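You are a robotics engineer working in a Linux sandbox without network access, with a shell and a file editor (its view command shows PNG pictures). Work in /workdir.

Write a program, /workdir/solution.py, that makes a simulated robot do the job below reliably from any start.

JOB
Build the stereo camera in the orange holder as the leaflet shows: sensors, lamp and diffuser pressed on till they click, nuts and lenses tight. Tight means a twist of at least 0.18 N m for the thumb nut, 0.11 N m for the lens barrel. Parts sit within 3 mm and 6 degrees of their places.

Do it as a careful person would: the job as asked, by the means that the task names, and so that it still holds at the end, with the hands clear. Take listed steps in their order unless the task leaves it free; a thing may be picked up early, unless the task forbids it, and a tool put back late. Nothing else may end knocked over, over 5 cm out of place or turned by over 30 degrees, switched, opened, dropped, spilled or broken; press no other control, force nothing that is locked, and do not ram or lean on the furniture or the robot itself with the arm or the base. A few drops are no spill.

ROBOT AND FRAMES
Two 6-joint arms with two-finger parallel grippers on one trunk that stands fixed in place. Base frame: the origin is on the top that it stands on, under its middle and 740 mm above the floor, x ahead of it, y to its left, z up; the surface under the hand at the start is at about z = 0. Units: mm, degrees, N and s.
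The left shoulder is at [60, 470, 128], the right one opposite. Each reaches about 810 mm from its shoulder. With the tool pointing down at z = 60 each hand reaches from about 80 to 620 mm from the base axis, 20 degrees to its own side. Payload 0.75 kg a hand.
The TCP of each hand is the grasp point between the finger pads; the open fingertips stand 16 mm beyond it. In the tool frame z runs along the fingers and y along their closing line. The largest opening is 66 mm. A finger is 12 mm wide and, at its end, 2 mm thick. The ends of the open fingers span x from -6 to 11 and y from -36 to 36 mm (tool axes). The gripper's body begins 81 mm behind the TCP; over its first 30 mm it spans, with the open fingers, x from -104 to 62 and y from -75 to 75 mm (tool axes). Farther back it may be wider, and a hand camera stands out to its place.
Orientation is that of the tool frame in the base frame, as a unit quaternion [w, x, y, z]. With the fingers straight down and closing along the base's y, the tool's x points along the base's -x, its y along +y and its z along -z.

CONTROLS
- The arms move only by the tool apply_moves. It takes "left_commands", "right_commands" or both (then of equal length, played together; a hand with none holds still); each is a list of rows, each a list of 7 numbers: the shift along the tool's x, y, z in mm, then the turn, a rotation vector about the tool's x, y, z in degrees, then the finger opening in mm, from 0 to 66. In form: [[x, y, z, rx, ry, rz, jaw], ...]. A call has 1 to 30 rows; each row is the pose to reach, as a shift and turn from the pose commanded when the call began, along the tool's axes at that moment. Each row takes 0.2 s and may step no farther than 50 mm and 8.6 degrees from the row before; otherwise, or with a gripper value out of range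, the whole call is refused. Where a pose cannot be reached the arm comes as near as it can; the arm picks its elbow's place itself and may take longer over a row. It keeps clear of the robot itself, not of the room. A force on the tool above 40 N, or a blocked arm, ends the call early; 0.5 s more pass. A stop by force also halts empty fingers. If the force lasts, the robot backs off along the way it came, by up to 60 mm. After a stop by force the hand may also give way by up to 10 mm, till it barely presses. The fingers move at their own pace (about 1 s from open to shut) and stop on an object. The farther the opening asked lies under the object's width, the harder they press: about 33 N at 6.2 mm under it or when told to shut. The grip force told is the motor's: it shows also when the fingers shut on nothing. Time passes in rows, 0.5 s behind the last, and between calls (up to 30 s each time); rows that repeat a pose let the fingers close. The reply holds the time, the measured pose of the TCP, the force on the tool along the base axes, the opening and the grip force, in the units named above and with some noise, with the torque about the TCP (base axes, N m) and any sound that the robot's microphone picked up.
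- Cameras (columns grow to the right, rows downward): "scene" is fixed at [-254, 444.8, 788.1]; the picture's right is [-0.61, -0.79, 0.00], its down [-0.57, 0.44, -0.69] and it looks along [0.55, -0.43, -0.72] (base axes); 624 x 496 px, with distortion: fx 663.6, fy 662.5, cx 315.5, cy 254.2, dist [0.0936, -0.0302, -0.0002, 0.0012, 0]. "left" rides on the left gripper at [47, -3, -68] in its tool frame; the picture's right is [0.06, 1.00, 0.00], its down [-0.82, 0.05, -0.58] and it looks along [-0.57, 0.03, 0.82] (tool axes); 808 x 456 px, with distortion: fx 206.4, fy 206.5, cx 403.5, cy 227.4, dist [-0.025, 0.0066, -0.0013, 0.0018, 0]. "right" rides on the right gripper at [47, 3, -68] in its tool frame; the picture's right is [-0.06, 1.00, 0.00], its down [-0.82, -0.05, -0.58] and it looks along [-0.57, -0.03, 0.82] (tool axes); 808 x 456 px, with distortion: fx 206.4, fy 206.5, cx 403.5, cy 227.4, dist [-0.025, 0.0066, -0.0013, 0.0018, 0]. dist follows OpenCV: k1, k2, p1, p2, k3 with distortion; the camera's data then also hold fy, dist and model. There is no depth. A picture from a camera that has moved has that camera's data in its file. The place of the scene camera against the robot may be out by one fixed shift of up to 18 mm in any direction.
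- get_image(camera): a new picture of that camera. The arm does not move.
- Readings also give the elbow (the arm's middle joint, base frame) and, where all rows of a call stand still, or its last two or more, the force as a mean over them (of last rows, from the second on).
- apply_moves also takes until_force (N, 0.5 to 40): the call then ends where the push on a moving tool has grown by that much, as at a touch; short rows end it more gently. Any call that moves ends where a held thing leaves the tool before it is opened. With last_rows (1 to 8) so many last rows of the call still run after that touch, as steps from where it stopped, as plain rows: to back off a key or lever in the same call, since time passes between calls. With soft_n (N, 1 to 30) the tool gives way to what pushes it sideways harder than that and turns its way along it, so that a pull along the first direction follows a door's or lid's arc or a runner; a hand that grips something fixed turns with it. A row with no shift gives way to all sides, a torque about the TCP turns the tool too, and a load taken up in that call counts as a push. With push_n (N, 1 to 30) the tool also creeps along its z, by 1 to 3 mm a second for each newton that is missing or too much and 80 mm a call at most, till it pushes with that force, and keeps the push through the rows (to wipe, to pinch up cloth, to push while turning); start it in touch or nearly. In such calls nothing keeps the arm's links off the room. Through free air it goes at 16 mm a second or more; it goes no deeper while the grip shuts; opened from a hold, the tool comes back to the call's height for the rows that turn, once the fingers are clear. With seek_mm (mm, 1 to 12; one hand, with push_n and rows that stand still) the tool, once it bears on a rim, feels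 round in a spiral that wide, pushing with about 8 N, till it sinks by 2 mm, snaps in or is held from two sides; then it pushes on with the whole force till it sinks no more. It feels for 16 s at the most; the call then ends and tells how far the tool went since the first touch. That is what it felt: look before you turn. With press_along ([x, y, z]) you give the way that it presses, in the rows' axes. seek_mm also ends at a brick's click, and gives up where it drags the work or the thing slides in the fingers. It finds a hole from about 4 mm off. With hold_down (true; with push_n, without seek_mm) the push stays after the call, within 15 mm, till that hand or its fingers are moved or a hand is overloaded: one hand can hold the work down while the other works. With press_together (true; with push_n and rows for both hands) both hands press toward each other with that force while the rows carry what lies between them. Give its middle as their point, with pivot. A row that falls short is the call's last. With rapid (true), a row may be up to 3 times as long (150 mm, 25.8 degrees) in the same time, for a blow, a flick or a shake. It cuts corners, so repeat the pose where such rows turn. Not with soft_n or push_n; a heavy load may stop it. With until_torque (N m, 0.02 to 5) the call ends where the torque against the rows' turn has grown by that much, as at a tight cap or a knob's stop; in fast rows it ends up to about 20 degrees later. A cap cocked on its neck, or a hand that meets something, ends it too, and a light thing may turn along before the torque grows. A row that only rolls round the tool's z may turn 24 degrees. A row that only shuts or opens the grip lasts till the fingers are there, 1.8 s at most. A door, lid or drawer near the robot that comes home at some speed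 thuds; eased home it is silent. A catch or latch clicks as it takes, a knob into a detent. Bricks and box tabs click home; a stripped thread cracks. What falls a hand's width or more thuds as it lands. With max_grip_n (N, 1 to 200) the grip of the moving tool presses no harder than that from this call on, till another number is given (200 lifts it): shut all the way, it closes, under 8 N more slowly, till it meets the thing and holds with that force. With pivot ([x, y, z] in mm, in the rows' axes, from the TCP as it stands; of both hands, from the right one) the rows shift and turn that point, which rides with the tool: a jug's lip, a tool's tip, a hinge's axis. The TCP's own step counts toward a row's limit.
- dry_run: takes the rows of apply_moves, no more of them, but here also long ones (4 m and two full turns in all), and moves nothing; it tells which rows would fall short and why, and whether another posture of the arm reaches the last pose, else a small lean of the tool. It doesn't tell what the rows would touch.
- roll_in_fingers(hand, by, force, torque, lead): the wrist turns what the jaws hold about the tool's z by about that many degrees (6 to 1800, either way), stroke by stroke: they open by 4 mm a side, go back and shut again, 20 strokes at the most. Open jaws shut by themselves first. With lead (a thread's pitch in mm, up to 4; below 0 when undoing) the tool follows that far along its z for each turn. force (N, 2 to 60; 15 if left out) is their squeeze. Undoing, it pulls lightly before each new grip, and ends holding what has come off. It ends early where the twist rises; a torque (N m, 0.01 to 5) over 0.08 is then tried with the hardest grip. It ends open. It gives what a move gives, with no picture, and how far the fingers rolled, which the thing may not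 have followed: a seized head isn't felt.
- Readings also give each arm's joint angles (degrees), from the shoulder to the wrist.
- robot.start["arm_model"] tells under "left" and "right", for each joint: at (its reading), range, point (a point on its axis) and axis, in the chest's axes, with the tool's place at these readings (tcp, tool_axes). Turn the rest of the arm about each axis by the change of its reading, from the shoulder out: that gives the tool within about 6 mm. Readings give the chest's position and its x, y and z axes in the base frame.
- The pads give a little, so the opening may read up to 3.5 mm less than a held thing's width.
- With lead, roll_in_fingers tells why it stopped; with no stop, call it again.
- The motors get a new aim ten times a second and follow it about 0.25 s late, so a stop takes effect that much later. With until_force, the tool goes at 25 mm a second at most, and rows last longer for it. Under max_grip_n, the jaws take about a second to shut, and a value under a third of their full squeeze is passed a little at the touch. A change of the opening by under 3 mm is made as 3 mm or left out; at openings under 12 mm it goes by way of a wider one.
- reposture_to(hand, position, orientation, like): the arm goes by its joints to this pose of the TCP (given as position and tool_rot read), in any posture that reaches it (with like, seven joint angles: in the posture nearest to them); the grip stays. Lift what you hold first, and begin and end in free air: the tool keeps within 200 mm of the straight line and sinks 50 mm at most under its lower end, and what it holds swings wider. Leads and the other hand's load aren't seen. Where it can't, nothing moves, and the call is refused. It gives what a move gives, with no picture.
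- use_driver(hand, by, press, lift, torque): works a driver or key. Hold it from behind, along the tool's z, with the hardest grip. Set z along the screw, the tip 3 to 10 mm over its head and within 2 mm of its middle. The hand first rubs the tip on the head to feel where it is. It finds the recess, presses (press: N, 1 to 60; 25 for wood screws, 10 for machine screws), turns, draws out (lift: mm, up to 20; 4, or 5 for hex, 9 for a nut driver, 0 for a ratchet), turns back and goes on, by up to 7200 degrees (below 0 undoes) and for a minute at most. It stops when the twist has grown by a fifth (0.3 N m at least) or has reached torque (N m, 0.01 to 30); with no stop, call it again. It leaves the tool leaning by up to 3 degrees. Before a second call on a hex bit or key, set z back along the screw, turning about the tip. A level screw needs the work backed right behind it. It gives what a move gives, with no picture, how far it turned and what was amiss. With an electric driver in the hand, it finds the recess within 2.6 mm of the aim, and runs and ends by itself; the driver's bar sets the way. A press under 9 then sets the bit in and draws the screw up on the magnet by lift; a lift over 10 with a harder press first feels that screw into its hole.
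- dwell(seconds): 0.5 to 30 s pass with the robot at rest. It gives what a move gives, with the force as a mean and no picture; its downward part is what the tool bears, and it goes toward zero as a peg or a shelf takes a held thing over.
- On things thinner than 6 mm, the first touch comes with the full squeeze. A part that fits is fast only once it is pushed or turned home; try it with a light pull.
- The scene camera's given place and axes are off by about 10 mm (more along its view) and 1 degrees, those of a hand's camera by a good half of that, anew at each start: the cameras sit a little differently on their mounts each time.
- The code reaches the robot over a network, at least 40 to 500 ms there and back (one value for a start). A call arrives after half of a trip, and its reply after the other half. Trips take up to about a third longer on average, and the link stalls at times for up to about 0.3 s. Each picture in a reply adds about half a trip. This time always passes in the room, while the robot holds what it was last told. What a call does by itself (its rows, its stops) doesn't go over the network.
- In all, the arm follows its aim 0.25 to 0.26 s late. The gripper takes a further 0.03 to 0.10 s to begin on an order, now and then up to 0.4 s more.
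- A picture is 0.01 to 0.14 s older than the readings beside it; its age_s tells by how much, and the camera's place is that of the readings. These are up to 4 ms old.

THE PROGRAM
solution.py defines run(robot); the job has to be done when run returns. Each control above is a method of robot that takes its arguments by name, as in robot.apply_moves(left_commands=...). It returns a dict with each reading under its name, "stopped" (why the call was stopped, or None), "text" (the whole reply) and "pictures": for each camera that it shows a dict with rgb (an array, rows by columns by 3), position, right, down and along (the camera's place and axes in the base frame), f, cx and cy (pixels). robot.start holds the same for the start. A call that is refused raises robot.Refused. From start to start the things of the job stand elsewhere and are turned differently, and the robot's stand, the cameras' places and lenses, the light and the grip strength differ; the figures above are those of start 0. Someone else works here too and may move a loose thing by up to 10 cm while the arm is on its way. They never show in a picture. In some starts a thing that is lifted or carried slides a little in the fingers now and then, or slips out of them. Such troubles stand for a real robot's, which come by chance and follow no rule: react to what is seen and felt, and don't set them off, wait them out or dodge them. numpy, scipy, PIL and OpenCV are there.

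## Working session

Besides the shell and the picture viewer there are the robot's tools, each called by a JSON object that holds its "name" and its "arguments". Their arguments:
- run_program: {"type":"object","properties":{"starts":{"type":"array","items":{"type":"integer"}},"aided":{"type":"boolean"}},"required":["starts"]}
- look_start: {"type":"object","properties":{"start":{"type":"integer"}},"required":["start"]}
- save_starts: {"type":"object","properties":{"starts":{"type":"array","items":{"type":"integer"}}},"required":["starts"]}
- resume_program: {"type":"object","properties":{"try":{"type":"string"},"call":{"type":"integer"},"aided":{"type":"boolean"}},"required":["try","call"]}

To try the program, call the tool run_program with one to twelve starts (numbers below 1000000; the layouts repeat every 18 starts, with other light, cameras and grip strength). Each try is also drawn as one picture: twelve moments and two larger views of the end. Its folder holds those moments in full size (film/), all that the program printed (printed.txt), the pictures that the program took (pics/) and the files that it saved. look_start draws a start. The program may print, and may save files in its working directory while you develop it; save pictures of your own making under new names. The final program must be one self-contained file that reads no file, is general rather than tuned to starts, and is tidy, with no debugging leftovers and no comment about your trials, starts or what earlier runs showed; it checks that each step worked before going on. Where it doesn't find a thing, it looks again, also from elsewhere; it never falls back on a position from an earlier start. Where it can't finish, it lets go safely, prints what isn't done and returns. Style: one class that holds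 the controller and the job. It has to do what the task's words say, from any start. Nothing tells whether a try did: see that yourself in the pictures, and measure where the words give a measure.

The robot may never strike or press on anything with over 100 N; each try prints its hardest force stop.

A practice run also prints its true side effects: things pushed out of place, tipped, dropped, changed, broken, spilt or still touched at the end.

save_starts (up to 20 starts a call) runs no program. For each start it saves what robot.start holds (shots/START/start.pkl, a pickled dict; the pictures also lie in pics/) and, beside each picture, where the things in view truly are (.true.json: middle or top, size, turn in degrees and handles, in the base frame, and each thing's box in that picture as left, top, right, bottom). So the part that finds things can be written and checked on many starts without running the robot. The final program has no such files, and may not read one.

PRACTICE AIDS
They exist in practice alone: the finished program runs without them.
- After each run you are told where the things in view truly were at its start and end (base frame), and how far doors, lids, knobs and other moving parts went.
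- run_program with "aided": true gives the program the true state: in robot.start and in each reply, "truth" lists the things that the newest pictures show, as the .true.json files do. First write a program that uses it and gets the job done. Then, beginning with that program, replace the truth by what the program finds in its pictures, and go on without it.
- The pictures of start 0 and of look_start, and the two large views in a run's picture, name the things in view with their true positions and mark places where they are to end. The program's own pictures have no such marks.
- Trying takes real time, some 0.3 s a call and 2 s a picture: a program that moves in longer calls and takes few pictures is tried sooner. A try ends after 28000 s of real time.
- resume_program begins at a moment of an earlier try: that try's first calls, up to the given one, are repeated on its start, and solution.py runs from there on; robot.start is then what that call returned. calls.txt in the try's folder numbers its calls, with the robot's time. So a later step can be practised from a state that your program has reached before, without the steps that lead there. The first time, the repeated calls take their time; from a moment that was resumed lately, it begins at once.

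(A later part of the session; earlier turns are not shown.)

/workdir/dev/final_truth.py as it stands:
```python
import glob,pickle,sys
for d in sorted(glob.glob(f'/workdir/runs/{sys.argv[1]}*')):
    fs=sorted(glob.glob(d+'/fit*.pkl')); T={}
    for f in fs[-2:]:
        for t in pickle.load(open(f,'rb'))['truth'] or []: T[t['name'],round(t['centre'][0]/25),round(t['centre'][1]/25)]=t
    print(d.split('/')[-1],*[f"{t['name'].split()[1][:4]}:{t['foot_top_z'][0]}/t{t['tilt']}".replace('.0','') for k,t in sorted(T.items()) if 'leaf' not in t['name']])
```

```bash
cd /workdir; cat src/e_motion.py src/f_find.py src/g_pick.py
```

```text
    # ---------------------------------------------------------------------------- moving an arm

    def note(self, reply):
        self.reply = reply
        self.clicks += "snap" in str(reply.get("heard"))
        for arm in self.arms:
            arm.joints = read_joints(arm.chain, reply, arm.hand)
            arm.width = reply[arm.hand + "_width"]

    def call(self, control, **arguments):
        self.note(getattr(self.robot, control)(**arguments))
        return self.reply

    def joints_for(self, arm, pose):
        """Joint readings at which the tool truly has the pose, or None if it is out of reach."""
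        error = self.state[arm.slot]
        joints = reach(arm.chain, upright(*-error[6:]) @ pose @ inv(as_pose(self.state[arm.tool.slot])))
        return None if joints is None else joints - error[:6]

    def pose_at(self, arm, joints):
        error = self.state[arm.slot]
        return upright(*error[6:]) @ forward(arm.chain, joints + error[:6])[0] @ as_pose(self.state[arm.tool.slot])

    def send(self, arm, aims, **options):
        """Plays commanded tool poses, one a row. Tells whether all of them were played.

        A stop puts the command about where the arm stands.
        """
        for first in range(0, len(aims), 30):
            batch = aims[first:first + 30]
            rows = [[*map(float, as_six(inv(arm.aim) @ aim)), float(arm.jaw)] for aim in batch]
            reply = self.call("apply_moves", **{arm.hand + "_commands": rows}, **options)
            arm.aim = batch[-1]
            if reply["stopped"] or any("out of reach" in key for key in reply):
                arm.aim, arm.adrift = forward(arm.chain, arm.joints)[0], True
                return False
        return True

    def aim_for(self, arm, joints):
        return forward(arm.chain, joints - droop(arm.chain, joints) + arm.bias)[0]

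    def regain_aim(self, arm):
        """Commands the pose that the arm stands in outright, so that the command is known again."""
        aim = self.aim_for(arm, arm.joints)
        x, y, z, w = map(float, Rotation.from_matrix(aim[:3, :3]).as_quat())
        like = np.zeros(7)
        like[arm.chain.used] = arm.joints
        try:
            self.call("reposture_to", hand=arm.hand, position=aim[:3, 3].tolist(), orientation=[w, x, y, z],
                      like=like.tolist())
        except self.robot.Refused:
            return
        arm.aim, arm.adrift = aim, False

    def follow(self, arm, path):
        """Moves through joint angles, one set a row, leading each moving joint by its friction.

        Each move corrects the joints' offsets and frictions by a share of what they missed.
        """
        path = np.array(path)
        ways = np.diff(path, axis=0, prepend=[arm.joints])
        ways = np.sign(ways) * (np.abs(ways).sum(0) > 0.08)
        led = [joints + (stickiness(arm.chain, joints) + arm.drag) * way for joints, way in zip(path, ways)]
        if not self.send(arm, in_rows(arm.aim, [self.aim_for(arm, joints) for joints in [*led, led[-1], led[-1], path[-1]]])):
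            return False
        missed = 0.1 * np.clip(path[-1] - arm.joints, -0.25, 0.25)
        arm.bias = np.clip(arm.bias + missed * np.abs(ways[-1]), -0.5, 0.5)
        arm.drag = np.clip(arm.drag + missed * ways[-1], -0.15, 0.2)
        return True

    def glide(self, arm, pose, pace):
        """Moves the tool along a straight line, by about the pace in each row."""
        start = self.pose(arm.tool)
        count = int(norm(pose_gap(pose, start) / [1, 1, 1, 0.4, 0.4, 0.4]) / pace) + 2
        path = [self.joints_for(arm, between(start, pose, k / count)) for k in range(1, count + 1)]
        path = list(itertools.takewhile(lambda joints: joints is not None, path))
        return bool(path) and self.follow(arm, path) and len(path) == count

    def nudge(self, arm, pose, across=0.6, up=1.0, yaw=0.6, tries=4):
        """Brings the tool to a pose close by, within the given tolerances. Tells whether it got there.

        A joint that has stayed short of its goal is sent that much beyond it.
        """
        goal, beyond = self.joints_for(arm, pose), np.zeros(6)
        for attempt in range(tries + 1):
            gap, start = pose_gap(pose, self.pose(arm.tool)), arm.joints
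            if norm(gap[:2]) < across and abs(gap[2]) < up and abs(gap[5]) < yaw:
                return True
            if goal is None or attempt == tries or not self.follow(arm, [(start + goal) / 2, goal + beyond]):
                return False
            short = goal - arm.joints
            beyond = np.where(short * (goal - start) > 0, beyond + np.clip(0.7 * short, -0.3, 0.3), 0)
        return False

    def bearing_down(self, arm, joints, force):
        """The command under which the arm, held at the joint angles, pushes straight down with the force."""
        return self.aim_for(arm, joints - forward(arm.chain, joints)[1][2] / RAD * force / STIFFNESS)

    def obstacles(self, ignored=()):
        """Face planes, in the base frame, of all that the hand has to keep clear of."""
        planes = [piece.planes for piece in FIXTURES]
        for node in [self.leaflet, self.holder, *self.parts]:
            if node.base is not None and not self.hand_of(node) and not any(node is other for other in ignored):
                into = inv(self.pose(node))
                planes += [piece.planes @ into for piece in node.kind.solids if piece.reach > 9]
        return planes

    def hand_of(self, part):
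        return next((arm for arm in self.arms if part.carrier is arm.tool), None)

    def held_by(self, arm):
        return next((part for part in self.parts if part.carrier is arm.tool), None)

    def hull_of(self, arm):
        """Points on the hand and on the underside of what it holds, in the tool's frame."""
        part, points = self.held_by(arm), hand_points(arm.jaw if arm.jaw > 0 else arm.width)
        if part is None:
            return points
        length, width, _ = part.kind.size
        underside = [[x, side * width / 2, 0] for x in np.linspace(-length / 2, length / 2, 7) for side in ENDS]
        return np.vstack([points, mapped(inv(self.pose(arm.tool)) @ self.pose(part), np.array(underside))])

    def within_reach(self, arm, pose, radius=600.0):
        """The pose, drawn toward the shoulder to the given radius and as far as it takes to reach it."""
        pose, foot = pose.copy(), arm.chain.points[0, :2]
        way = pose[:2, 3] - foot
        for distance in np.arange(min(radius, norm(way)), 0, -10):
            pose[:2, 3] = foot + way * distance / norm(way)
            if self.joints_for(arm, pose) is not None:
                return pose
        return None

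    def above(self, arm, pose, height):
        """The pose raised toward the height, as far as the arm reaches."""
        poses = (raised(pose, rise) for rise in np.arange(height - pose[2, 3], 0, -8))
        return next((higher for higher in poses if self.joints_for(arm, higher) is not None), pose)

    def routes(self, arm, goal):
        """Ways to the goal as joint angles at their corners: up, across and down, ever more roundabout."""
        start = self.pose(arm.tool)
        low = max(CLEAR_HEIGHT, min(start[2, 3], goal[2, 3]))
        if norm(pose_gap(goal, start)[[0, 1, 5]]) < 30:
            yield [self.joints_for(arm, goal)]
        for height, radius in ((low, 600), (low, 420), (low + 50, 320), (low + 100, 240)):
            ends = [self.above(arm, pose, height) for pose in (start, goal)]
            inner = [self.within_reach(arm, raised(pose, max(height - pose[2, 3], 0)), radius) for pose in ends]
            corners = [self.joints_for(arm, pose) for pose in (ends[0], *inner, ends[1], goal) if pose is not None]
            yield [joints for joints in corners if joints is not None]

    def travel(self, arm, goal):
        """Takes the hand to a pose by the first way that keeps clear of everything."""
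        if self.joints_for(arm, goal) is None:
            return False
        if arm.adrift:
            self.regain_aim(arm)
        obstacles, hull, best = self.obstacles(), self.hull_of(arm), (-np.inf, None)
        wanted = min(20, *(clearance(obstacles, mapped(pose, hull)) - 2 for pose in (self.pose(arm.tool), goal)))
        for corners in self.routes(arm, goal):
            path = joint_path(arm.chain, [arm.joints, *corners])
            room = clearance(obstacles, np.vstack([mapped(self.pose_at(arm, joints), hull) for joints in path]))
            if room > best[0]:
                best = room, path
            if room >= wanted:
                break
        return self.follow(arm, best[1])

    def set_jaw(self, arm, opening):
        arm.jaw = opening
        self.send(arm, [arm.aim])

    # ---------------------------------------------------------------------------- finding things

    def look(self, arm, wanted=(), view=None, state=None, least=LEAST_SUPPORT):
        """Fits the assembly, what the hand holds and the wanted parts to a view; gives each one's support.

        A poor fit is tried again with more sway of the hand allowed. The fit is kept only if all wanted
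        parts are where it puts them.
        """
        view = view or self.picture(arm)
        nodes = [node for node in [self.holder, *self.parts] if node.base is not None and (
            self.is_built(node) or node.carrier is arm.tool or any(node is other for other in wanted))]
        state, loose = self.state if state is None else state, self.doubt.copy()
        loose[arm.tool.slot, arm.tool.slot] += LOOSE_SWAY ** 2
        fit = self.fit(arm, view, nodes, state, self.doubt)
        if fit.overall < 0.85:
            second = self.fit(arm, view, nodes, state, loose)
            fit = second if second.overall > max(fit.overall + 0.08, 0.65) else fit
        for node, support in zip(nodes, fit.support):
            node.support = support
        if any(node.support < least for node in wanted):
            return False
        self.state, self.doubt = fit.state, fit.doubt
        return True

    def try_guesses(self, arm, view, part, guesses, doubt):
        """Puts a part at the guess at its pose whose own merit and support in a view add up best; gives that sum."""
        sums = []
        for merit, guess in guesses:
            self.put_on(part, part.carrier, guess, doubt)
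            sums.append(merit + self.fit(arm, view, [part], self.state, self.doubt).support[0])
        self.put_on(part, part.carrier, guesses[np.argmax(sums)][1], doubt)
        return max(sums)

    def is_built(self, node):
        return node is self.holder or node.carrier is not None and self.is_built(node.carrier)

    def sight_holder(self, arm, view):
        """Looks for the holder in a view and, if it is there, learns the arm's errors from it."""
        found = sightings(chart_of(view, self.pose(arm.camera)), HOLDER)
        if not found or found[0].score < 0.8 or found[0].seen < 0.7:
            return
        first, state = self.holder.base is None, self.state.copy()
        if first:
            self.attach(self.holder, None, found[0].pose, STANDING_DOUBT)
        x, y, *_, yaw = as_six(inv(self.holder.base) @ found[0].pose)
        state[self.holder.slot] = x, y, 0, 0, 0, wrapped(yaw, 180)
        if self.look(arm, [self.holder], view, state, least=0.8):
            arm.oriented = True
        elif first:
            self.holder.base = None

    def is_plausible(self, chart, kind, pose):
        """Whether a loose part could stand at the pose and be seen there."""
        spot = pose[None, :3, 3] + [0, 0, 5]
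        fixed = [piece.planes for piece in FIXTURES] + [HOLDER.solids[0].planes @ inv(self.pose(self.holder))]
        behind = self.leaflet.base is not None and hidden_by(
            LEAFLET.solids[0], upright(*-chart.eye) @ self.leaflet.base, spot - chart.eye)[0]
        known = any(name == kind.name and norm((place - spot[0])[:2]) < 20 for name, place in self.decoys)
        near = pose[0, 3] > -60 and min(radius_of(arm.chain, pose) for arm in self.arms) < 700
        return clearance(fixed, spot) > 4 and near and not behind and not known

    def take_stock(self, chart):
        """Updates from a chart where the loose parts stand."""
        loose = [part for part in self.parts if part.carrier is None]
        for part in loose:
            if part.base is not None and is_bare(chart, part.kind, self.pose(part)):
                part.base, part.score = None, 0.0
        kinds = {part.kind.name: part.kind for part in loose}.values()
        found = [(sighting, kind) for kind in kinds for sighting in sightings(chart, kind, kind.name in self.upset)
                 if self.is_plausible(chart, kind, sighting.pose)]
        updated = []
        for sighting, kind in sorted(found, key=lambda entry: -entry[0].score):
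            near = [part for part in loose if part.base is not None and norm(
                (self.pose(part) - sighting.pose)[:2, 3]) < (max(40, kind.size[0] / 2) if part.kind is kind else 22)]
            same = [part for part in near if part.kind is kind]
            rivals = [part for part in near if part.kind is not kind]
            part = min(same or [part for part in loose if part.kind is kind], key=lambda part: part.score)
            needed = max([part.score - 0.12 * bool(same), *(rival.score for rival in rivals)])
            if sighting.score > needed and not any(part is other for other in updated):
                for rival in rivals:
                    rival.base, rival.score = None, 0.0
                self.put_on(part, None, sighting.pose, STANDING_DOUBT)
                part.score = sighting.score
                updated.append(part)

    def side_pose(self, arm, x, y, z, yaw):
        side = np.sign(arm.chain.points[0, 1])
        return self.within_reach(arm, pointing_down(x, y * side, z, yaw * side))

    def survey(self):
        """Finds the holder, the leaflet and the parts, and learns both arms' errors on the way."""
        shots = []
        for stop in [None, *OVERVIEW, *SECOND_LOOKS]:
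            if len(shots) > 2 * len(OVERVIEW) and all(arm.oriented for arm in self.arms):
                break
            for arm in self.arms:
                if stop:
                    self.travel(arm, self.side_pose(arm, *stop))
                view = self.picture(arm) if stop else self.view_of(arm, self.robot.start["pictures"][arm.hand])
                self.sight_holder(arm, view)
                shots.append((arm, view, arm.joints))
        if self.holder.base is None:
            return False
        charts = [chart_of(view, self.pose_at(arm, joints) @ arm.camera.base) for arm, view, joints in shots]
        leaflet = find_leaflet(charts)
        if leaflet.score > 0.2:
            self.attach(self.leaflet, None, leaflet.pose, STANDING_DOUBT)
        for chart in charts:
            self.take_stock(chart)
        return True

    def make_room(self, arm):
        """Takes the other hand out of the way."""
        for other in self.arms:
            parking = self.side_pose(other, *PARKING)
            if other is not arm and norm((self.pose(other.tool) - parking)[:3, 3]) > 60:
                self.travel(other, parking)

    def viewpoint(self, arm, pose, height, setback):
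        """A clear pose from which the camera looks down on a place, near the hand's present yaw."""
        obstacles, hull, present = self.obstacles(), self.hull_of(arm), yaw_of(self.pose(arm.tool))
        offsets = [(-setback - back, aside) for back, aside in ((0, 0), (45, 0), (0, 60), (0, -60), (95, 0))]
        for rise, offset, change in itertools.product((0, 40, 90), offsets, (0, 30, -30, 60, -60, 90, -90, 135, -135, 180)):
            goal = self.within_reach(arm, upright(*pose[:2, 3], height + rise, present + change) @ pointing_down(*offset))
            if goal is not None and clearance(obstacles, mapped(goal, hull)) > 25:
                joints = self.joints_for(arm, goal)
                if abs(joints[5]) < 140 and shoulder_room(arm.chain, joints) > 10:
                    return goal
        return None

    def guesses_at(self, part, chart, lying):
        """Poses, each with a merit, in which a sighted part may rest. One that lies rather keeps its direction."""
        here = self.pose(part)
        guesses = [(-0.002 * twist, here @ upright(yaw=twist)) for twist in ((0, 30, 60) if part.kind is SENSOR else (0,))]
        if part.kind.name in self.upset:
            guesses += [(score + 0.4 * min(pose[:2, 2] @ lying, 0), pose) for score, _, pose in sightings(chart, part.kind, True)
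                        if norm((pose - here)[:2, 3]) < 30]
        return guesses

    def inspect(self, arm, part):
        """Looks at a loose part from above and measures its pose. Tells whether it was there."""
        low, lying = 170 if part.kind.size[0] > 50 else CLEAR_HEIGHT, self.pose(part)[:2, 2]
        for height, setback in ((low, -35 if part.kind.name in self.upset else 15), (low + 40, 80)):
            goal = self.viewpoint(arm, self.pose(part), height, setback)
            if goal is None or not self.travel(arm, goal):
                continue
            view = self.picture(arm)
            chart, part.score = chart_of(view, self.pose(arm.camera)), 0.0
            self.take_stock(chart)
            if part.base is None:
                return False
            self.try_guesses(arm, view, part, self.guesses_at(part, chart, lying), STANDING_DOUBT)
            if self.look(arm, [part], view, least=LEAST_SUPPORT if part.score else 0.8):
                return True
        self.decoys.append((part.kind.name, self.pose(part)[:3, 3]))
        part.base, part.score = None, 0.0
        return False

    # --------------------------------------------------------------------------- taking a part

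    def easiest(self, arm, part, grip, grasps, least_room):
        """Of tool poses that hold a part, the one that is clearest and easiest for the arm; None if none will do."""
        obstacles, hull, options = self.obstacles([part]), hand_points(min(grip.width + 14, 66)), []
        for grasp in grasps:
            room = clearance(obstacles, mapped(grasp, hull))
            joints = self.joints_for(arm, grasp) if room > least_room else None
            lifted = None if joints is None else self.joints_for(arm, raised(grasp, part.kind.size[2] + 15))
            if lifted is not None and shoulder_room(arm.chain, joints) > 0:
                rolling = 0.03 * abs(joints[5] - arm.joints[5]) + 0.02 * abs(joints[5])
                straining = 0.3 * (180 - tilt_of(grasp)) + 0.3 * max(45 - lifted[2], 0)
                options.append((min(room, shoulder_room(arm.chain, joints), 20) - rolling - straining, grasp))
        return max(options, key=lambda option: option[0])[1] if options else None

    def choose_grasp(self, arm, part, grip, pose, least_room=1.0):
        """The best tool pose for a grip on a part that has the pose, or None if the arm has none."""
        ground = pose @ inv(resting(part.kind, leaning(tipping_of(pose))))
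        grasps = [ground @ upright(grip.x, 0, grip.tips + 0.1 * abs(lean), yaw) @ leaning(lean) @ pointing_down(yaw=side)
                  @ upright(-PAD_X, 0, -TIP) for yaw, lean, side in itertools.product(grip.yaws, grip.leans, (0, 180))]
        return self.easiest(arm, part, grip, grasps, least_room)

    def grips_to_install(self, part):
        return [] if tipping_of(self.pose(part)) else [GRIPS[part.kind.name]]

    def grips_to_move(self, part):
        """The grips by which a loose part can be moved, the best first.

        A part that has tipped is taken aslant, so that it can be set down nearer to standing.
        """
        grip, tipping = GRIPS[part.kind.name], tipping_of(self.pose(part))
        if not tipping:
            return [grip._replace(leans=LEANS), *SPARE_GRIPS.get(part.kind.name, [])]
        middle = mapped(resting(part.kind, leaning(tipping)), np.array([0, 0, part.kind.size[2] / 2]))
        yaws = (0,) if tipping < 150 else range(0, 360, part.kind.period or 15)
        return [Grip(max(middle[2] - 7, 2.8), grip.width, yaws, (lean,)) for lean in (MOST_LEAN, 32, 20, 0, -20)]

    def pick(self, arm, part, grip):
        """Takes a part that was just measured off the table. Tells whether the hand holds it."""
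        grasp = self.choose_grasp(arm, part, grip, self.pose(part))
        if grasp is None:
            return False
        on_part, rise = inv(self.pose(part)) @ grasp, part.kind.size[2] + 12 if part.kind is not BOARD else 25
        arm.grip, arm.jaw = grip, min(grip.width + 14, 66)
        if not self.travel(arm, raised(grasp, rise)):
            return False
        if not self.look(arm, [part]):
            return False
        grasp = self.pose(part) @ on_part
        self.nudge(arm, raised(grasp, rise), across=1.5, up=5, yaw=2, tries=2)
        self.glide(arm, raised(grasp, 0.5), pace=6)
        if self.nudge(arm, grasp, across=1.0, up=1.3, yaw=1.5, tries=3) or self.nudge(arm, grasp, across=1.8, up=2.3, yaw=3):
            self.set_jaw(arm, 0)
        if not -4.5 < arm.width - grip.width < 2.5:
            self.let_go(arm)
            return False
        hold, planned = self.hold_of(arm, part), inv(on_part)
        pitch = turn_vector(hold[:3, :3] @ on_part[:3, :3])[1]
        hold = as_pose([hold[0, 3], planned[1, 3], hold[2, 3], 0, pitch, 0]) @ frame(planned[:3, :3])
        self.put_on(part, arm.tool, hold, HELD_DOUBT)
        self.glide(arm, self.above(arm, self.pose(arm.tool), max(60, grasp[2, 3] + 30)), pace=8)
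        return True

    def hold_of(self, arm, part):
        return inv(self.pose(arm.tool)) @ self.pose(part)

    def holds(self, arm):
        """Whether the fingers are still shut on the part that they took."""
        return arm.width > max(arm.grip.width - 8, 1)

    def check_hold(self, arm, part):
        """Measures how a part lies in the fingers, anew if it has slid. Tells whether it is still held."""
        if not self.holds(arm):
            return False
        view = self.picture(arm)
        if self.look(arm, [part], view, least=0.7):
            return True
        hold, needed = self.hold_of(arm, part), max(part.support + 0.05, 0.45)
        guesses = [(-0.003 * k, upright(z=slide + TIP) @ leaning(pitch) @ upright(z=-TIP) @ hold)
                   for k, (slide, pitch) in enumerate(itertools.product((0, 5, -4), (0, 7, -7)))]
        if self.try_guesses(arm, view, part, guesses, SLID_DOUBT) < needed:
            self.put_on(part, arm.tool, hold, HELD_DOUBT)
        self.look(arm, [part], view, least=0.4)
        return True

    def let_go(self, arm):
        """Opens the fingers and draws them straight up."""
        self.set_jaw(arm, min(arm.grip.width + 13, 66))
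        here = self.pose(arm.tool)
        self.glide(arm, self.above(arm, here, max(here[2, 3] + 35, 90)), pace=8)
```

```bash
cd /workdir; cat src/h_place.py src/i_fix.py src/j_job.py
```

```text
    # -------------------------------------------------------------------------- setting a part on

    def seat_for(self, arm, part, carrier, spot, attitude=np.eye(4)):
        """How the held part is best turned on a spot of its carrier; None if the arm can't set it there."""
        hold, place = self.hold_of(arm, part), self.pose(carrier) @ spot
        grasps = [place @ upright(yaw=yaw) @ attitude @ inv(hold) for yaw in range(0, 360, part.kind.period or 15)]
        grasp = self.easiest(arm, part, arm.grip, grasps, -1.5)
        return None if grasp is None else spot @ inv(place) @ grasp @ hold

    def goal_for(self, job, rise):
        """The tool's pose at which the held part is right over its seat."""
        return raised(self.pose(job.carrier) @ job.seat, rise) @ inv(self.hold_of(job.arm, job.part))

    def misfit(self, job):
        """The part's pose as seen from its seat."""
        return inv(self.pose(job.carrier) @ job.seat) @ self.pose(job.part)

    def height_over(self, job):
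        """How far the higher end of the part is over its seat."""
        pose = self.misfit(job)
        return pose[2, 3] + abs(pose[2, 0]) * min(job.part.kind.size[0] / 2, STUD_X)

    def bear_down(self, arm, force):
        """Pushes straight down with the force, then eases off. Gives the force that was read."""
        joints = arm.joints
        sinking = np.linalg.solve(forward(arm.chain, joints)[1], [0, 0, -1, 0, 0, 0])
        lead = stickiness(arm.chain, joints) * np.sign(sinking) * [0, 1, 1, 0, 1, 0]
        shares = [*np.arange(3, force, 4), force, force, force]
        whole = self.send(arm, in_rows(arm.aim, [self.bearing_down(arm, joints + lead, share) for share in shares]))
        felt = self.reply[arm.hand + "_wrist_force"][2] if whole else np.inf
        self.send(arm, in_rows(arm.aim, [self.bearing_down(arm, arm.joints, 1)]))
        self.stir()
        return felt

    def wiggle_down(self, arm, pose, twisting):
        """Lowers the tool to a pose and circles it there from the wrist, so that what has caught slips in."""
        start, goal = arm.joints, self.joints_for(arm, pose)
        if goal is None:
            return
        lead = stickiness(arm.chain, goal) * np.sign(goal - start) * [0, 1, 1, 0, 1, 0]
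        path = [start + (goal - start) * k / 7 + lead for k in range(1, 8)]
        for k, size in enumerate([*np.linspace(0.6, WIGGLE, 16), 0.8 * WIGGLE, 0.6 * WIGGLE, 0.4 * WIGGLE, 0.2 * WIGGLE, 0]):
            circling = np.array([0, 0, 0, np.cos(1.15 * k), np.sin(1.15 * k), twisting * 0.7 * np.sin(1.7 * k)])
            path.append(goal + lead * [0, 1, 1, 0, 0, 0] + size * circling)
        self.send(arm, in_rows(arm.aim, [self.aim_for(arm, joints) for joints in path]))
        self.stir()

    def lower(self, job):
        """Brings the held part over its seat and down into its guides, trying round about if it catches on them."""
        arm, part, entry, clicks = job.arm, job.part, job.step.entry, self.clicks
        is_long = part.kind.size[0] > 50
        for offset in SEARCH:
            aimed = job._replace(seat=job.seat @ upright(*offset))
            self.glide(arm, self.goal_for(aimed, entry + 5), pace=5)
            if not self.check_hold(arm, part) or tilt_of(self.goal_for(job, 0)) < 166:
                return False
            self.nudge(arm, self.goal_for(aimed, entry + 4.5), across=0.55, up=2.5, yaw=0.35 if is_long else 1.5, tries=3)
            self.wiggle_down(arm, self.goal_for(aimed, max(entry - 10, job.step.catch - 2.5)), is_long)
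            held = self.check_hold(arm, part)
            if self.clicks > clicks or held and self.height_over(job) < max(entry - 4, (entry + job.step.catch) / 2):
                return True
        return False

    def free_spots(self, part, arms):
        """Clear places on the table at which each of the arms can hold the part, the nearest first."""
        length, width, _ = part.kind.size
        body = np.array([[x, y, 4] for x in np.linspace(-length / 2, length / 2, 13) for y in (-width / 2, 0, width / 2)])
        obstacles, spots = self.obstacles([part]), []
        for x, y, yaw in itertools.product(range(60, 440, 15), range(-300, 301, 15), range(0, 180, 30) if length > width else [0]):
            spot = upright(x, y, 0, yaw)
            stretch = max(radius_of(arm.chain, spot) for arm in arms)
            room = clearance(obstacles, mapped(spot, body)) if 300 < stretch < 575 and norm([x, y]) > 165 else 0
            if room > 6:
                spots.append((stretch - 2 * min(room, 30), spot))
        for _, spot in sorted(spots, key=lambda entry: entry[0]):
            if all(self.choose_grasp(arm, part, GRIPS[part.kind.name], spot, 2.5) is not None for arm in arms):
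                yield spot

    def put_down(self, arm):
        """Stands what the hand holds on a clear place of the table, for both arms to reach if there is one."""
        part = self.held_by(arm)
        attitude = min((pointing_down() @ leaning(lean) @ self.hold_of(arm, part) for lean in range(-MOST_LEAN, MOST_LEAN + 1)),
                       key=tilt_of)
        attitude = resting(part.kind, attitude) if tilt_of(attitude) > 5 else np.eye(4)
        for spot in itertools.chain(self.free_spots(part, self.arms), self.free_spots(part, [arm])):
            job = Job(arm, part, None, self.seat_for(arm, part, None, spot, attitude), None)
            if job.seat is not None and self.travel(arm, self.goal_for(job, 35)) or not self.holds(arm):
                break
        else:
            return
        self.check_hold(arm, part)
        if self.holds(arm):
            self.glide(arm, self.goal_for(job, -1.5), pace=4)
            self.bear_down(arm, 4)
        self.leave_behind(arm)

    def leave_behind(self, arm):
        """Lets go of a part, or of where it was, and takes it to rest on the table below."""
        part = self.held_by(arm)
        place = self.pose(part)
        yaw = bearing(place[:2, 2]) if tipping_of(place) else yaw_of(place)
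        self.put_on(part, None, upright(*place[:2, 3], 0, yaw) @ resting(part.kind, leaning(tipping_of(place))), STANDING_DOUBT)
        if not self.holds(arm):
            self.upset.add(part.kind.name)
        self.let_go(arm)

    # ----------------------------------------------------------------------------- fixing a part

    def lay(self, job):
        """Takes a part that is in its guides down to its seat. Tells whether it got there."""
        for _ in range(3):
            self.glide(job.arm, self.goal_for(job, -1), pace=3)
            self.bear_down(job.arm, 4)
            if not self.check_hold(job.arm, job.part):
                return False
            if self.height_over(job) < 2.5:
                return True
            self.wiggle_down(job.arm, self.goal_for(job, -2), True)
        return False

    def press(self, job, clicks):
        """Presses a part that is on its plug, ever harder, till it clicks. Tells whether it did."""
        for force in (5, 9, 12, 15, 18):
            if self.clicks > clicks or self.bear_down(job.arm, force) > 33:
                break
        self.check_hold(job.arm, job.part)
        return self.clicks > clicks

    def level(self, job):
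        """Presses with the shut fingers on top of a part that went on askew, so that it sits flat."""
        arm, part = job.arm, job.part
        top = mapped(self.pose(job.carrier) @ job.seat, np.array([0, 0, part.kind.size[2] + 1]))
        touch = pointing_down(*top, yaw_of(self.pose(arm.tool))) @ upright(-PAD_X, 0, -TIP)
        self.set_jaw(arm, 0)
        self.glide(arm, raised(touch, 6), pace=5)
        if self.nudge(arm, raised(touch, 6), across=1.2, up=2.5, yaw=5):
            self.glide(arm, raised(touch, -1.5), pace=2)
            self.bear_down(arm, 9)
        self.glide(arm, raised(touch, 12), pace=4)
        self.let_go(arm)
        self.attach(part, job.carrier, job.seat, RELEASED_DOUBT)

    def roll(self, arm, angle, pace=22, **options):
        """Rolls the wrist clockwise by the angle. Tells whether it went all the way."""
        count = int(abs(angle) / pace) + 1
        return self.send(arm, [arm.aim @ upright(yaw=angle * k / count) for k in range(1, count + 1)], **options)

    def room_to_roll(self, arm):
        """How far the wrist is from the end of a clockwise stroke."""
        return STROKE + arm.joints[5] * arm.chain.axes[5, 2]

    def in_line(self, job):
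        """The tool's pose, at its present yaw, in which its axis is that of a part on its thread."""
        axis, rise = self.pose(job.carrier) @ job.seat, np.clip(self.misfit(job)[2, 3], 0, job.step.entry)
        return axis @ pointing_down(0, 0, rise + job.arm.grip.tips + TIP, yaw_of(inv(axis) @ self.pose(job.arm.tool)))

    def grip_anew(self, job, room, looking):
        """Opens, rolls back till there is the room to roll, and grips a part on its thread in line with it."""
        arm, part = job.arm, job.part
        self.set_jaw(arm, arm.grip.width + 10)
        if arm.adrift:
            self.regain_aim(arm)
        if tilt_of(self.pose(arm.tool)) < 177:
            self.glide(arm, self.in_line(job), pace=4)
        self.roll(arm, min(self.room_to_roll(arm) - room, 0))
        if looking:
            self.stir()
            self.doubt[part.slot[2], part.slot[2]] += 0.6 ** 2
            self.look(arm)
        self.nudge(arm, self.in_line(job), across=1.3, up=2.0, yaw=5, tries=3)
        self.set_jaw(arm, 0)
        return abs(arm.width - arm.grip.width) < 3.5

    def run_down(self, job):
        """One stroke. Gives the angle turned and whether the part still turned freely."""
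        room = self.room_to_roll(job.arm)
        free = self.roll(job.arm, room, until_torque=0.1)
        angle = room - self.room_to_roll(job.arm)
        job.part.base = raised(job.part.base, -min(PITCH * angle / 360, max(self.misfit(job)[2, 3], 0)))
        return angle, free

    def tighten(self, job):
        """Twists a part slowly till it withstands more than is asked, and a little on. Tells whether it did."""
        tight = not self.roll(job.arm, 36, pace=2.5, until_torque=1.1 * job.step.twist)
        if tight:
            self.roll(job.arm, 10, pace=3)
        return tight

    def screw(self, job):
        """Turns a part that sits on its thread down, stroke by stroke.

        Tells whether it ends "tight", "spinning" without taking hold, or "unproven". A part that binds
        while it is still high is turned back and started anew.
        """
        arm, step = job.arm, job.step
        self.bear_down(arm, 3)
        self.attach(job.part, job.carrier, raised(job.seat, step.catch), THREAD_DOUBT)
        needed, turned, free = 360 * step.catch / PITCH, 0.0, True
        for stroke in range(int(needed / STROKE) + 8):
            room, looking = 2 * STROKE if free else 60, stroke % 3 == 0 or not free
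            if not (self.grip_anew(job, room, looking) or self.grip_anew(job, room, True)):
                break
            high = self.misfit(job)[2, 3] > 0.6 * step.catch
            if free:
                if stroke == 0 or high and turned > 0.6 * needed:
                    self.bear_down(arm, 3)
                angle, free = self.run_down(job)
                turned += angle
                if free and turned > needed + 1500:
                    return "spinning"
            elif high and turned < 0.7 * needed:
                self.roll(arm, -90)
                free = True
            elif self.tighten(job):
                return "tight"
            else:
                free = turned < 0.9 * needed
        return "unproven"

    # ------------------------------------------------------------------------------- the whole job

    def search(self, kind):
        """Looks over the table from more and more places till a part of the kind turns up."""
        missed = next((place for name, place in reversed(self.decoys) if name == kind.name), np.zeros(3))
        for arm in sorted(self.arms, key=lambda arm: norm(arm.chain.points[0] - missed)):
            stops = [self.side_pose(arm, *stop) for stop in OVERVIEW + SECOND_LOOKS]
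            for stop in sorted(stops, key=lambda stop: norm(stop[:3, 3] - missed)):
                if self.loose(kind):
                    return
                self.make_room(arm)
                if self.travel(arm, stop):
                    self.take_stock(chart_of(self.picture(arm), self.pose(arm.camera)))
        if not self.loose(kind):
            self.decoys.clear()
            self.upset.add(kind.name)

    def loose(self, kind):
        return [part for part in self.parts if part.kind is kind and part.carrier is None and part.base is not None]

    def first_grip(self, arm, part, grips):
        """The first of the grips by which the arm can take a loose part, or None."""
        return next((grip for grip in grips if self.choose_grasp(arm, part, grip, self.pose(part)) is not None), None)

    def fetch(self, arm, part, grips_for):
        """Measures a loose part and takes it by the first of its grips that will do. Tells whether it did."""
        self.make_room(arm)
        arm.jaw = 66
        grip = self.inspect(arm, part) and self.first_grip(arm, part, grips_for(part))
        return bool(grip) and self.pick(arm, part, grip)

    def bring_near(self, part):
        """Moves a part to where both arms can take it straight from above, and toward standing if it has tipped."""
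        arms = sorted(self.arms, key=lambda arm: radius_of(arm.chain, self.pose(part)))
        arm = next((arm for grip in self.grips_to_move(part) for arm in arms if self.first_grip(arm, part, [grip])), arms[0])
        if self.fetch(arm, part, self.grips_to_move):
            self.put_down(arm)

    def is_seated(self, job):
        """Whether the last look showed the part in its place."""
        misfit = self.misfit(job)
        return job.part.support > 0.35 and norm(misfit[:2, 3]) < 3 and self.height_over(job) < 3 and tilt_of(misfit) < 6

    def release(self, job):
        """Lets go of a part on its seat. Tells whether it is then seen to stay there."""
        arm, part = job.arm, job.part
        self.attach(part, job.carrier, job.seat @ self.misfit(job), RELEASED_DOUBT)
        self.let_go(arm)
        if job.step.fixing == "click" and tilt_of(self.misfit(job)) > LEVEL:
            self.level(job)
        self.stir()
        self.look(arm)
        for height in (130, 170):
            goal = None if self.is_seated(job) else self.viewpoint(arm, self.pose(part), height, height - 110)
            if goal is not None and self.travel(arm, goal):
                self.attach(part, job.carrier, job.seat, RELEASED_DOUBT)
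                self.look(arm)
        if not self.is_seated(job):
            self.put_on(part, None, self.pose(part), STANDING_DOUBT)
            self.upset.add(part.kind.name)
            return False
        x, y, *_, yaw = as_six(self.misfit(job))
        self.attach(part, job.carrier, job.seat @ upright(*np.clip([x, y], -1, 1), 0, np.clip(yaw, -3, 3)), SEATED_DOUBT)
        return True

    def take_off(self, arm, nut):
        """Lifts off a nut that is upside down, which only its thread shows, and lays it on its side."""
        self.put_on(nut, None, self.pose(nut) @ resting(NUT, leaning(180)), RELEASED_DOUBT)
        self.upset.add(NUT.name)
        grip = self.first_grip(arm, nut, self.grips_to_move(nut))
        if grip and self.pick(arm, nut, grip):
            self.put_down(arm)

    def install(self, arm, part, step, carrier, spot):
        """Takes the held part to its place and fixes it there. Tells whether it did."""
        if not self.check_hold(arm, part):
            return False
        job, clicks = Job(arm, part, carrier, self.seat_for(arm, part, carrier, spot), step), self.clicks
        if job.seat is None or not self.travel(arm, self.goal_for(job, step.entry + 25)):
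            return False
        if not self.check_hold(arm, part) or not self.lower(job):
            return False
        if step.fixing != "screw":
            return (self.lay(job) if step.fixing == "lay" else self.press(job, clicks)) and self.release(job)
        outcome, seated = self.screw(job), self.release(job)
        if seated and outcome == "spinning" and part.kind is NUT:
            self.take_off(arm, part)
            return False
        if seated and outcome != "tight":
            self.faults.append(f"a {part.kind.name} is in place but did not prove tight")
        return seated

    def attempt(self, step, carrier, spot):
        """Finds a part for a step, and installs it or hands it on to the better arm. Tells whether it is installed."""
        self.empty_hands()
        self.search(step.kind)
        target = self.pose(carrier) @ spot
        options = [(arm, part, bool(self.first_grip(arm, part, self.grips_to_install(part))))
                   for arm, part in itertools.product(self.arms, self.loose(step.kind))
                   if self.choose_grasp(arm, part, GRIPS[step.kind.name], target) is not None]
        if not options:
            return False
        radii = [radius_of(arm.chain, target) for arm, *_ in options]
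        arm, part, ready = options[np.argmin([max(radius, 500) + 0.01 * radius - 45 * option[2]
                                              for radius, option in zip(radii, options)])]
        if ready:
            return self.fetch(arm, part, self.grips_to_install) and self.install(arm, part, step, carrier, spot)
        self.bring_near(part)
        return False

    def carry_out(self, step, place):
        """Gets one part of a step into its place, trying anew after each mishap. Tells whether it did."""
        carrier = next(node for node in [self.holder, *self.parts] if node.kind is step.onto)
        return any(self.attempt(step, carrier, upright(place, 0, step.height)) for _ in range(ATTEMPTS))

    def empty_hands(self):
        for arm in self.arms:
            if self.held_by(arm) and self.holds(arm):
                self.glide(arm, self.above(arm, self.pose(arm.tool), CLEAR_HEIGHT), pace=6)
                self.put_down(arm)
            elif self.held_by(arm):
                self.leave_behind(arm)

    def stand_clear(self):
        self.empty_hands()
        for arm in self.arms:
            self.set_jaw(arm, max(arm.jaw, min(arm.width + 12, 66)))
            self.travel(arm, self.side_pose(arm, *PARKING))

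    def build(self):
        """Does the leaflet's steps in their order, clears the hands away and says how it went."""
        left = [(step, place) for step in STEPS for place in step.places]
        try:
            if self.survey():
                while left and self.carry_out(*left[0]):
                    left.pop(0)
        except (self.robot.Refused, np.linalg.LinAlgError) as error:
            self.faults.append(f"the work was broken off ({error})")
        self.stand_clear()
        self.faults += [f"a {step.kind.name} is not in place" for step, _ in left]
        print("Not done: " + "; ".join(self.faults) + "." if self.faults else "The camera is built.")


def run(robot):
    CameraBuilder(robot).build()
```

View /workdir/runs/038_start77/film.png

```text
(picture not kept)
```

```bash
cd /workdir; cat dev/brief.sh; grep -c "left the tool" runs/038_*/log.txt; grep -h "force on the tool" runs/038_*/log.txt | cut -c1-170; python3 dev/final_truth.py 038 | cut -c1-260; tail -5 runs/038_start77/printed.txt
```

```text
#!/bin/bash
# brief.sh run : key events of each start
for d in /workdir/runs/$1*; do echo "== $(basename $d) $(tail -1 $d/printed.txt | cut -c1-100) $(tail -1 $d/log.txt | cut -c1-30)"; grep -E -A${A:-0} --no-group-separator -e "${2:--> False|SLID|\*|CRASH|tighten False|bring_near|lowered False|seated False}" $d/log.txt | grep -v "'snap'\|torque grew\|twist against" | cut -c1-${W:-150} | head -${N:-30}; done
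runs/038_start72/log.txt:1
runs/038_start73/log.txt:0
runs/038_start74/log.txt:0
runs/038_start75/log.txt:0
runs/038_start76/log.txt:1
runs/038_start77/log.txt:1
runs/038_start78/log.txt:0
runs/038_start79/log.txt:1
runs/038_start80/log.txt:0
runs/038_start82/log.txt:0
runs/038_start83/log.txt:0
runs/038_start84/log.txt:0
152 318s    * apply_moves stopped in row 7 (right hand): the force on the tool passed its limit at 40 N (the readings are from after the {}
172 359s    * apply_moves stopped in row 12 (right hand): the force on the tool passed its limit at 98 N (the readings are from after th {}
178 369s    * apply_moves stopped in row 8 (right hand): the force on the tool passed its limit at 56 N (the readings are from after the {}
038_start72 boar:24/t0 cove:22/t0 hous:8/t0 lamp:45/t0 sens:26/t0 sens:26/t0 diff:61/t0 barr:45/t0 barr:45/t0 nut:45/t0 nut:45/t0
038_start73 boar:24/t0 cove:22/t0 hous:8/t0 lamp:45/t2 sens:26/t0 sens:26/t0 diff:61/t2 barr:45/t0 barr:45/t0 nut:45/t0 nut:45/t0
038_start74 boar:24/t0 cove:22/t0 hous:8/t0 lamp:45/t1 sens:26/t0 sens:26/t0 diff:61/t1 barr:45/t0 barr:45/t0 nut:45/t0 nut:45/t0
038_start75 boar:24/t0 cove:22/t0 hous:8/t0 lamp:44/t5 sens:26/t0 sens:26/t0 diff:61/t5 barr:45/t0 barr:45/t0 nut:45/t0 nut:45/t0
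038_start76 boar:24/t0 cove:22/t0 hous:8/t0 lamp:45/t1 sens:26/t0 sens:26/t0 diff:61/t1 barr:45/t0 barr:45/t0 nut:45/t0 nut:45/t0
038_start77 boar:0/t0 cove:0/t0 hous:-20/t127 lamp:0/t0 sens:0/t0 sens:0/t0 diff:0/t0 barr:0/t0 barr:0/t0 nut:0/t0 nut:0/t0
038_start78 boar:24/t0 cove:22/t0 hous:8/t0 lamp:45/t1 sens:26/t0 sens:26/t0 diff:61/t1 barr:45/t0 barr:45/t0 nut:45/t0 nut:45/t0
038_start79 boar:24/t0 cove:22/t0 hous:8/t0 lamp:45/t0 sens:26/t0 sens:26/t0 diff:61/t0 barr:45/t0 barr:45/t0 nut:45/t0 nut:45/t0
038_start80 boar:24/t0 cove:22/t0 hous:8/t0 lamp:45/t0 sens:26/t0 sens:26/t0 diff:61/t0 barr:45/t0 barr:45/t0 nut:45/t0 nut:45/t0
038_start82 boar:24/t0 cove:22/t0 hous:8/t0 lamp:45/t0 sens:26/t0 sens:26/t0 diff:61/t0 barr:45/t0 barr:45/t0 nut:45/t0 nut:45/t0
038_start83 boar:24/t0 cove:22/t0 hous:8/t0 lamp:45/t1 sens:26/t0 sens:26/t0 diff:61/t1 barr:45/t0 barr:45/t0 nut:45/t0 nut:45/t0
038_start84 boar:24/t0 cove:22/t0 hous:8/t0 lamp:45/t0 sens:26/t0 sens:26/t0 diff:61/t0 barr:45/t0 barr:45/t0 nut:45/t0 nut:45/t0
Not done: a housing is not in place; a board is not in place; a sensor is not in place; a sensor is not in place; a cover is not in place; a nut is not in place; a nut is not in place; a lens is not in place; a lens is not in place; a lamp is not in place; a diffuser is not in place.
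```

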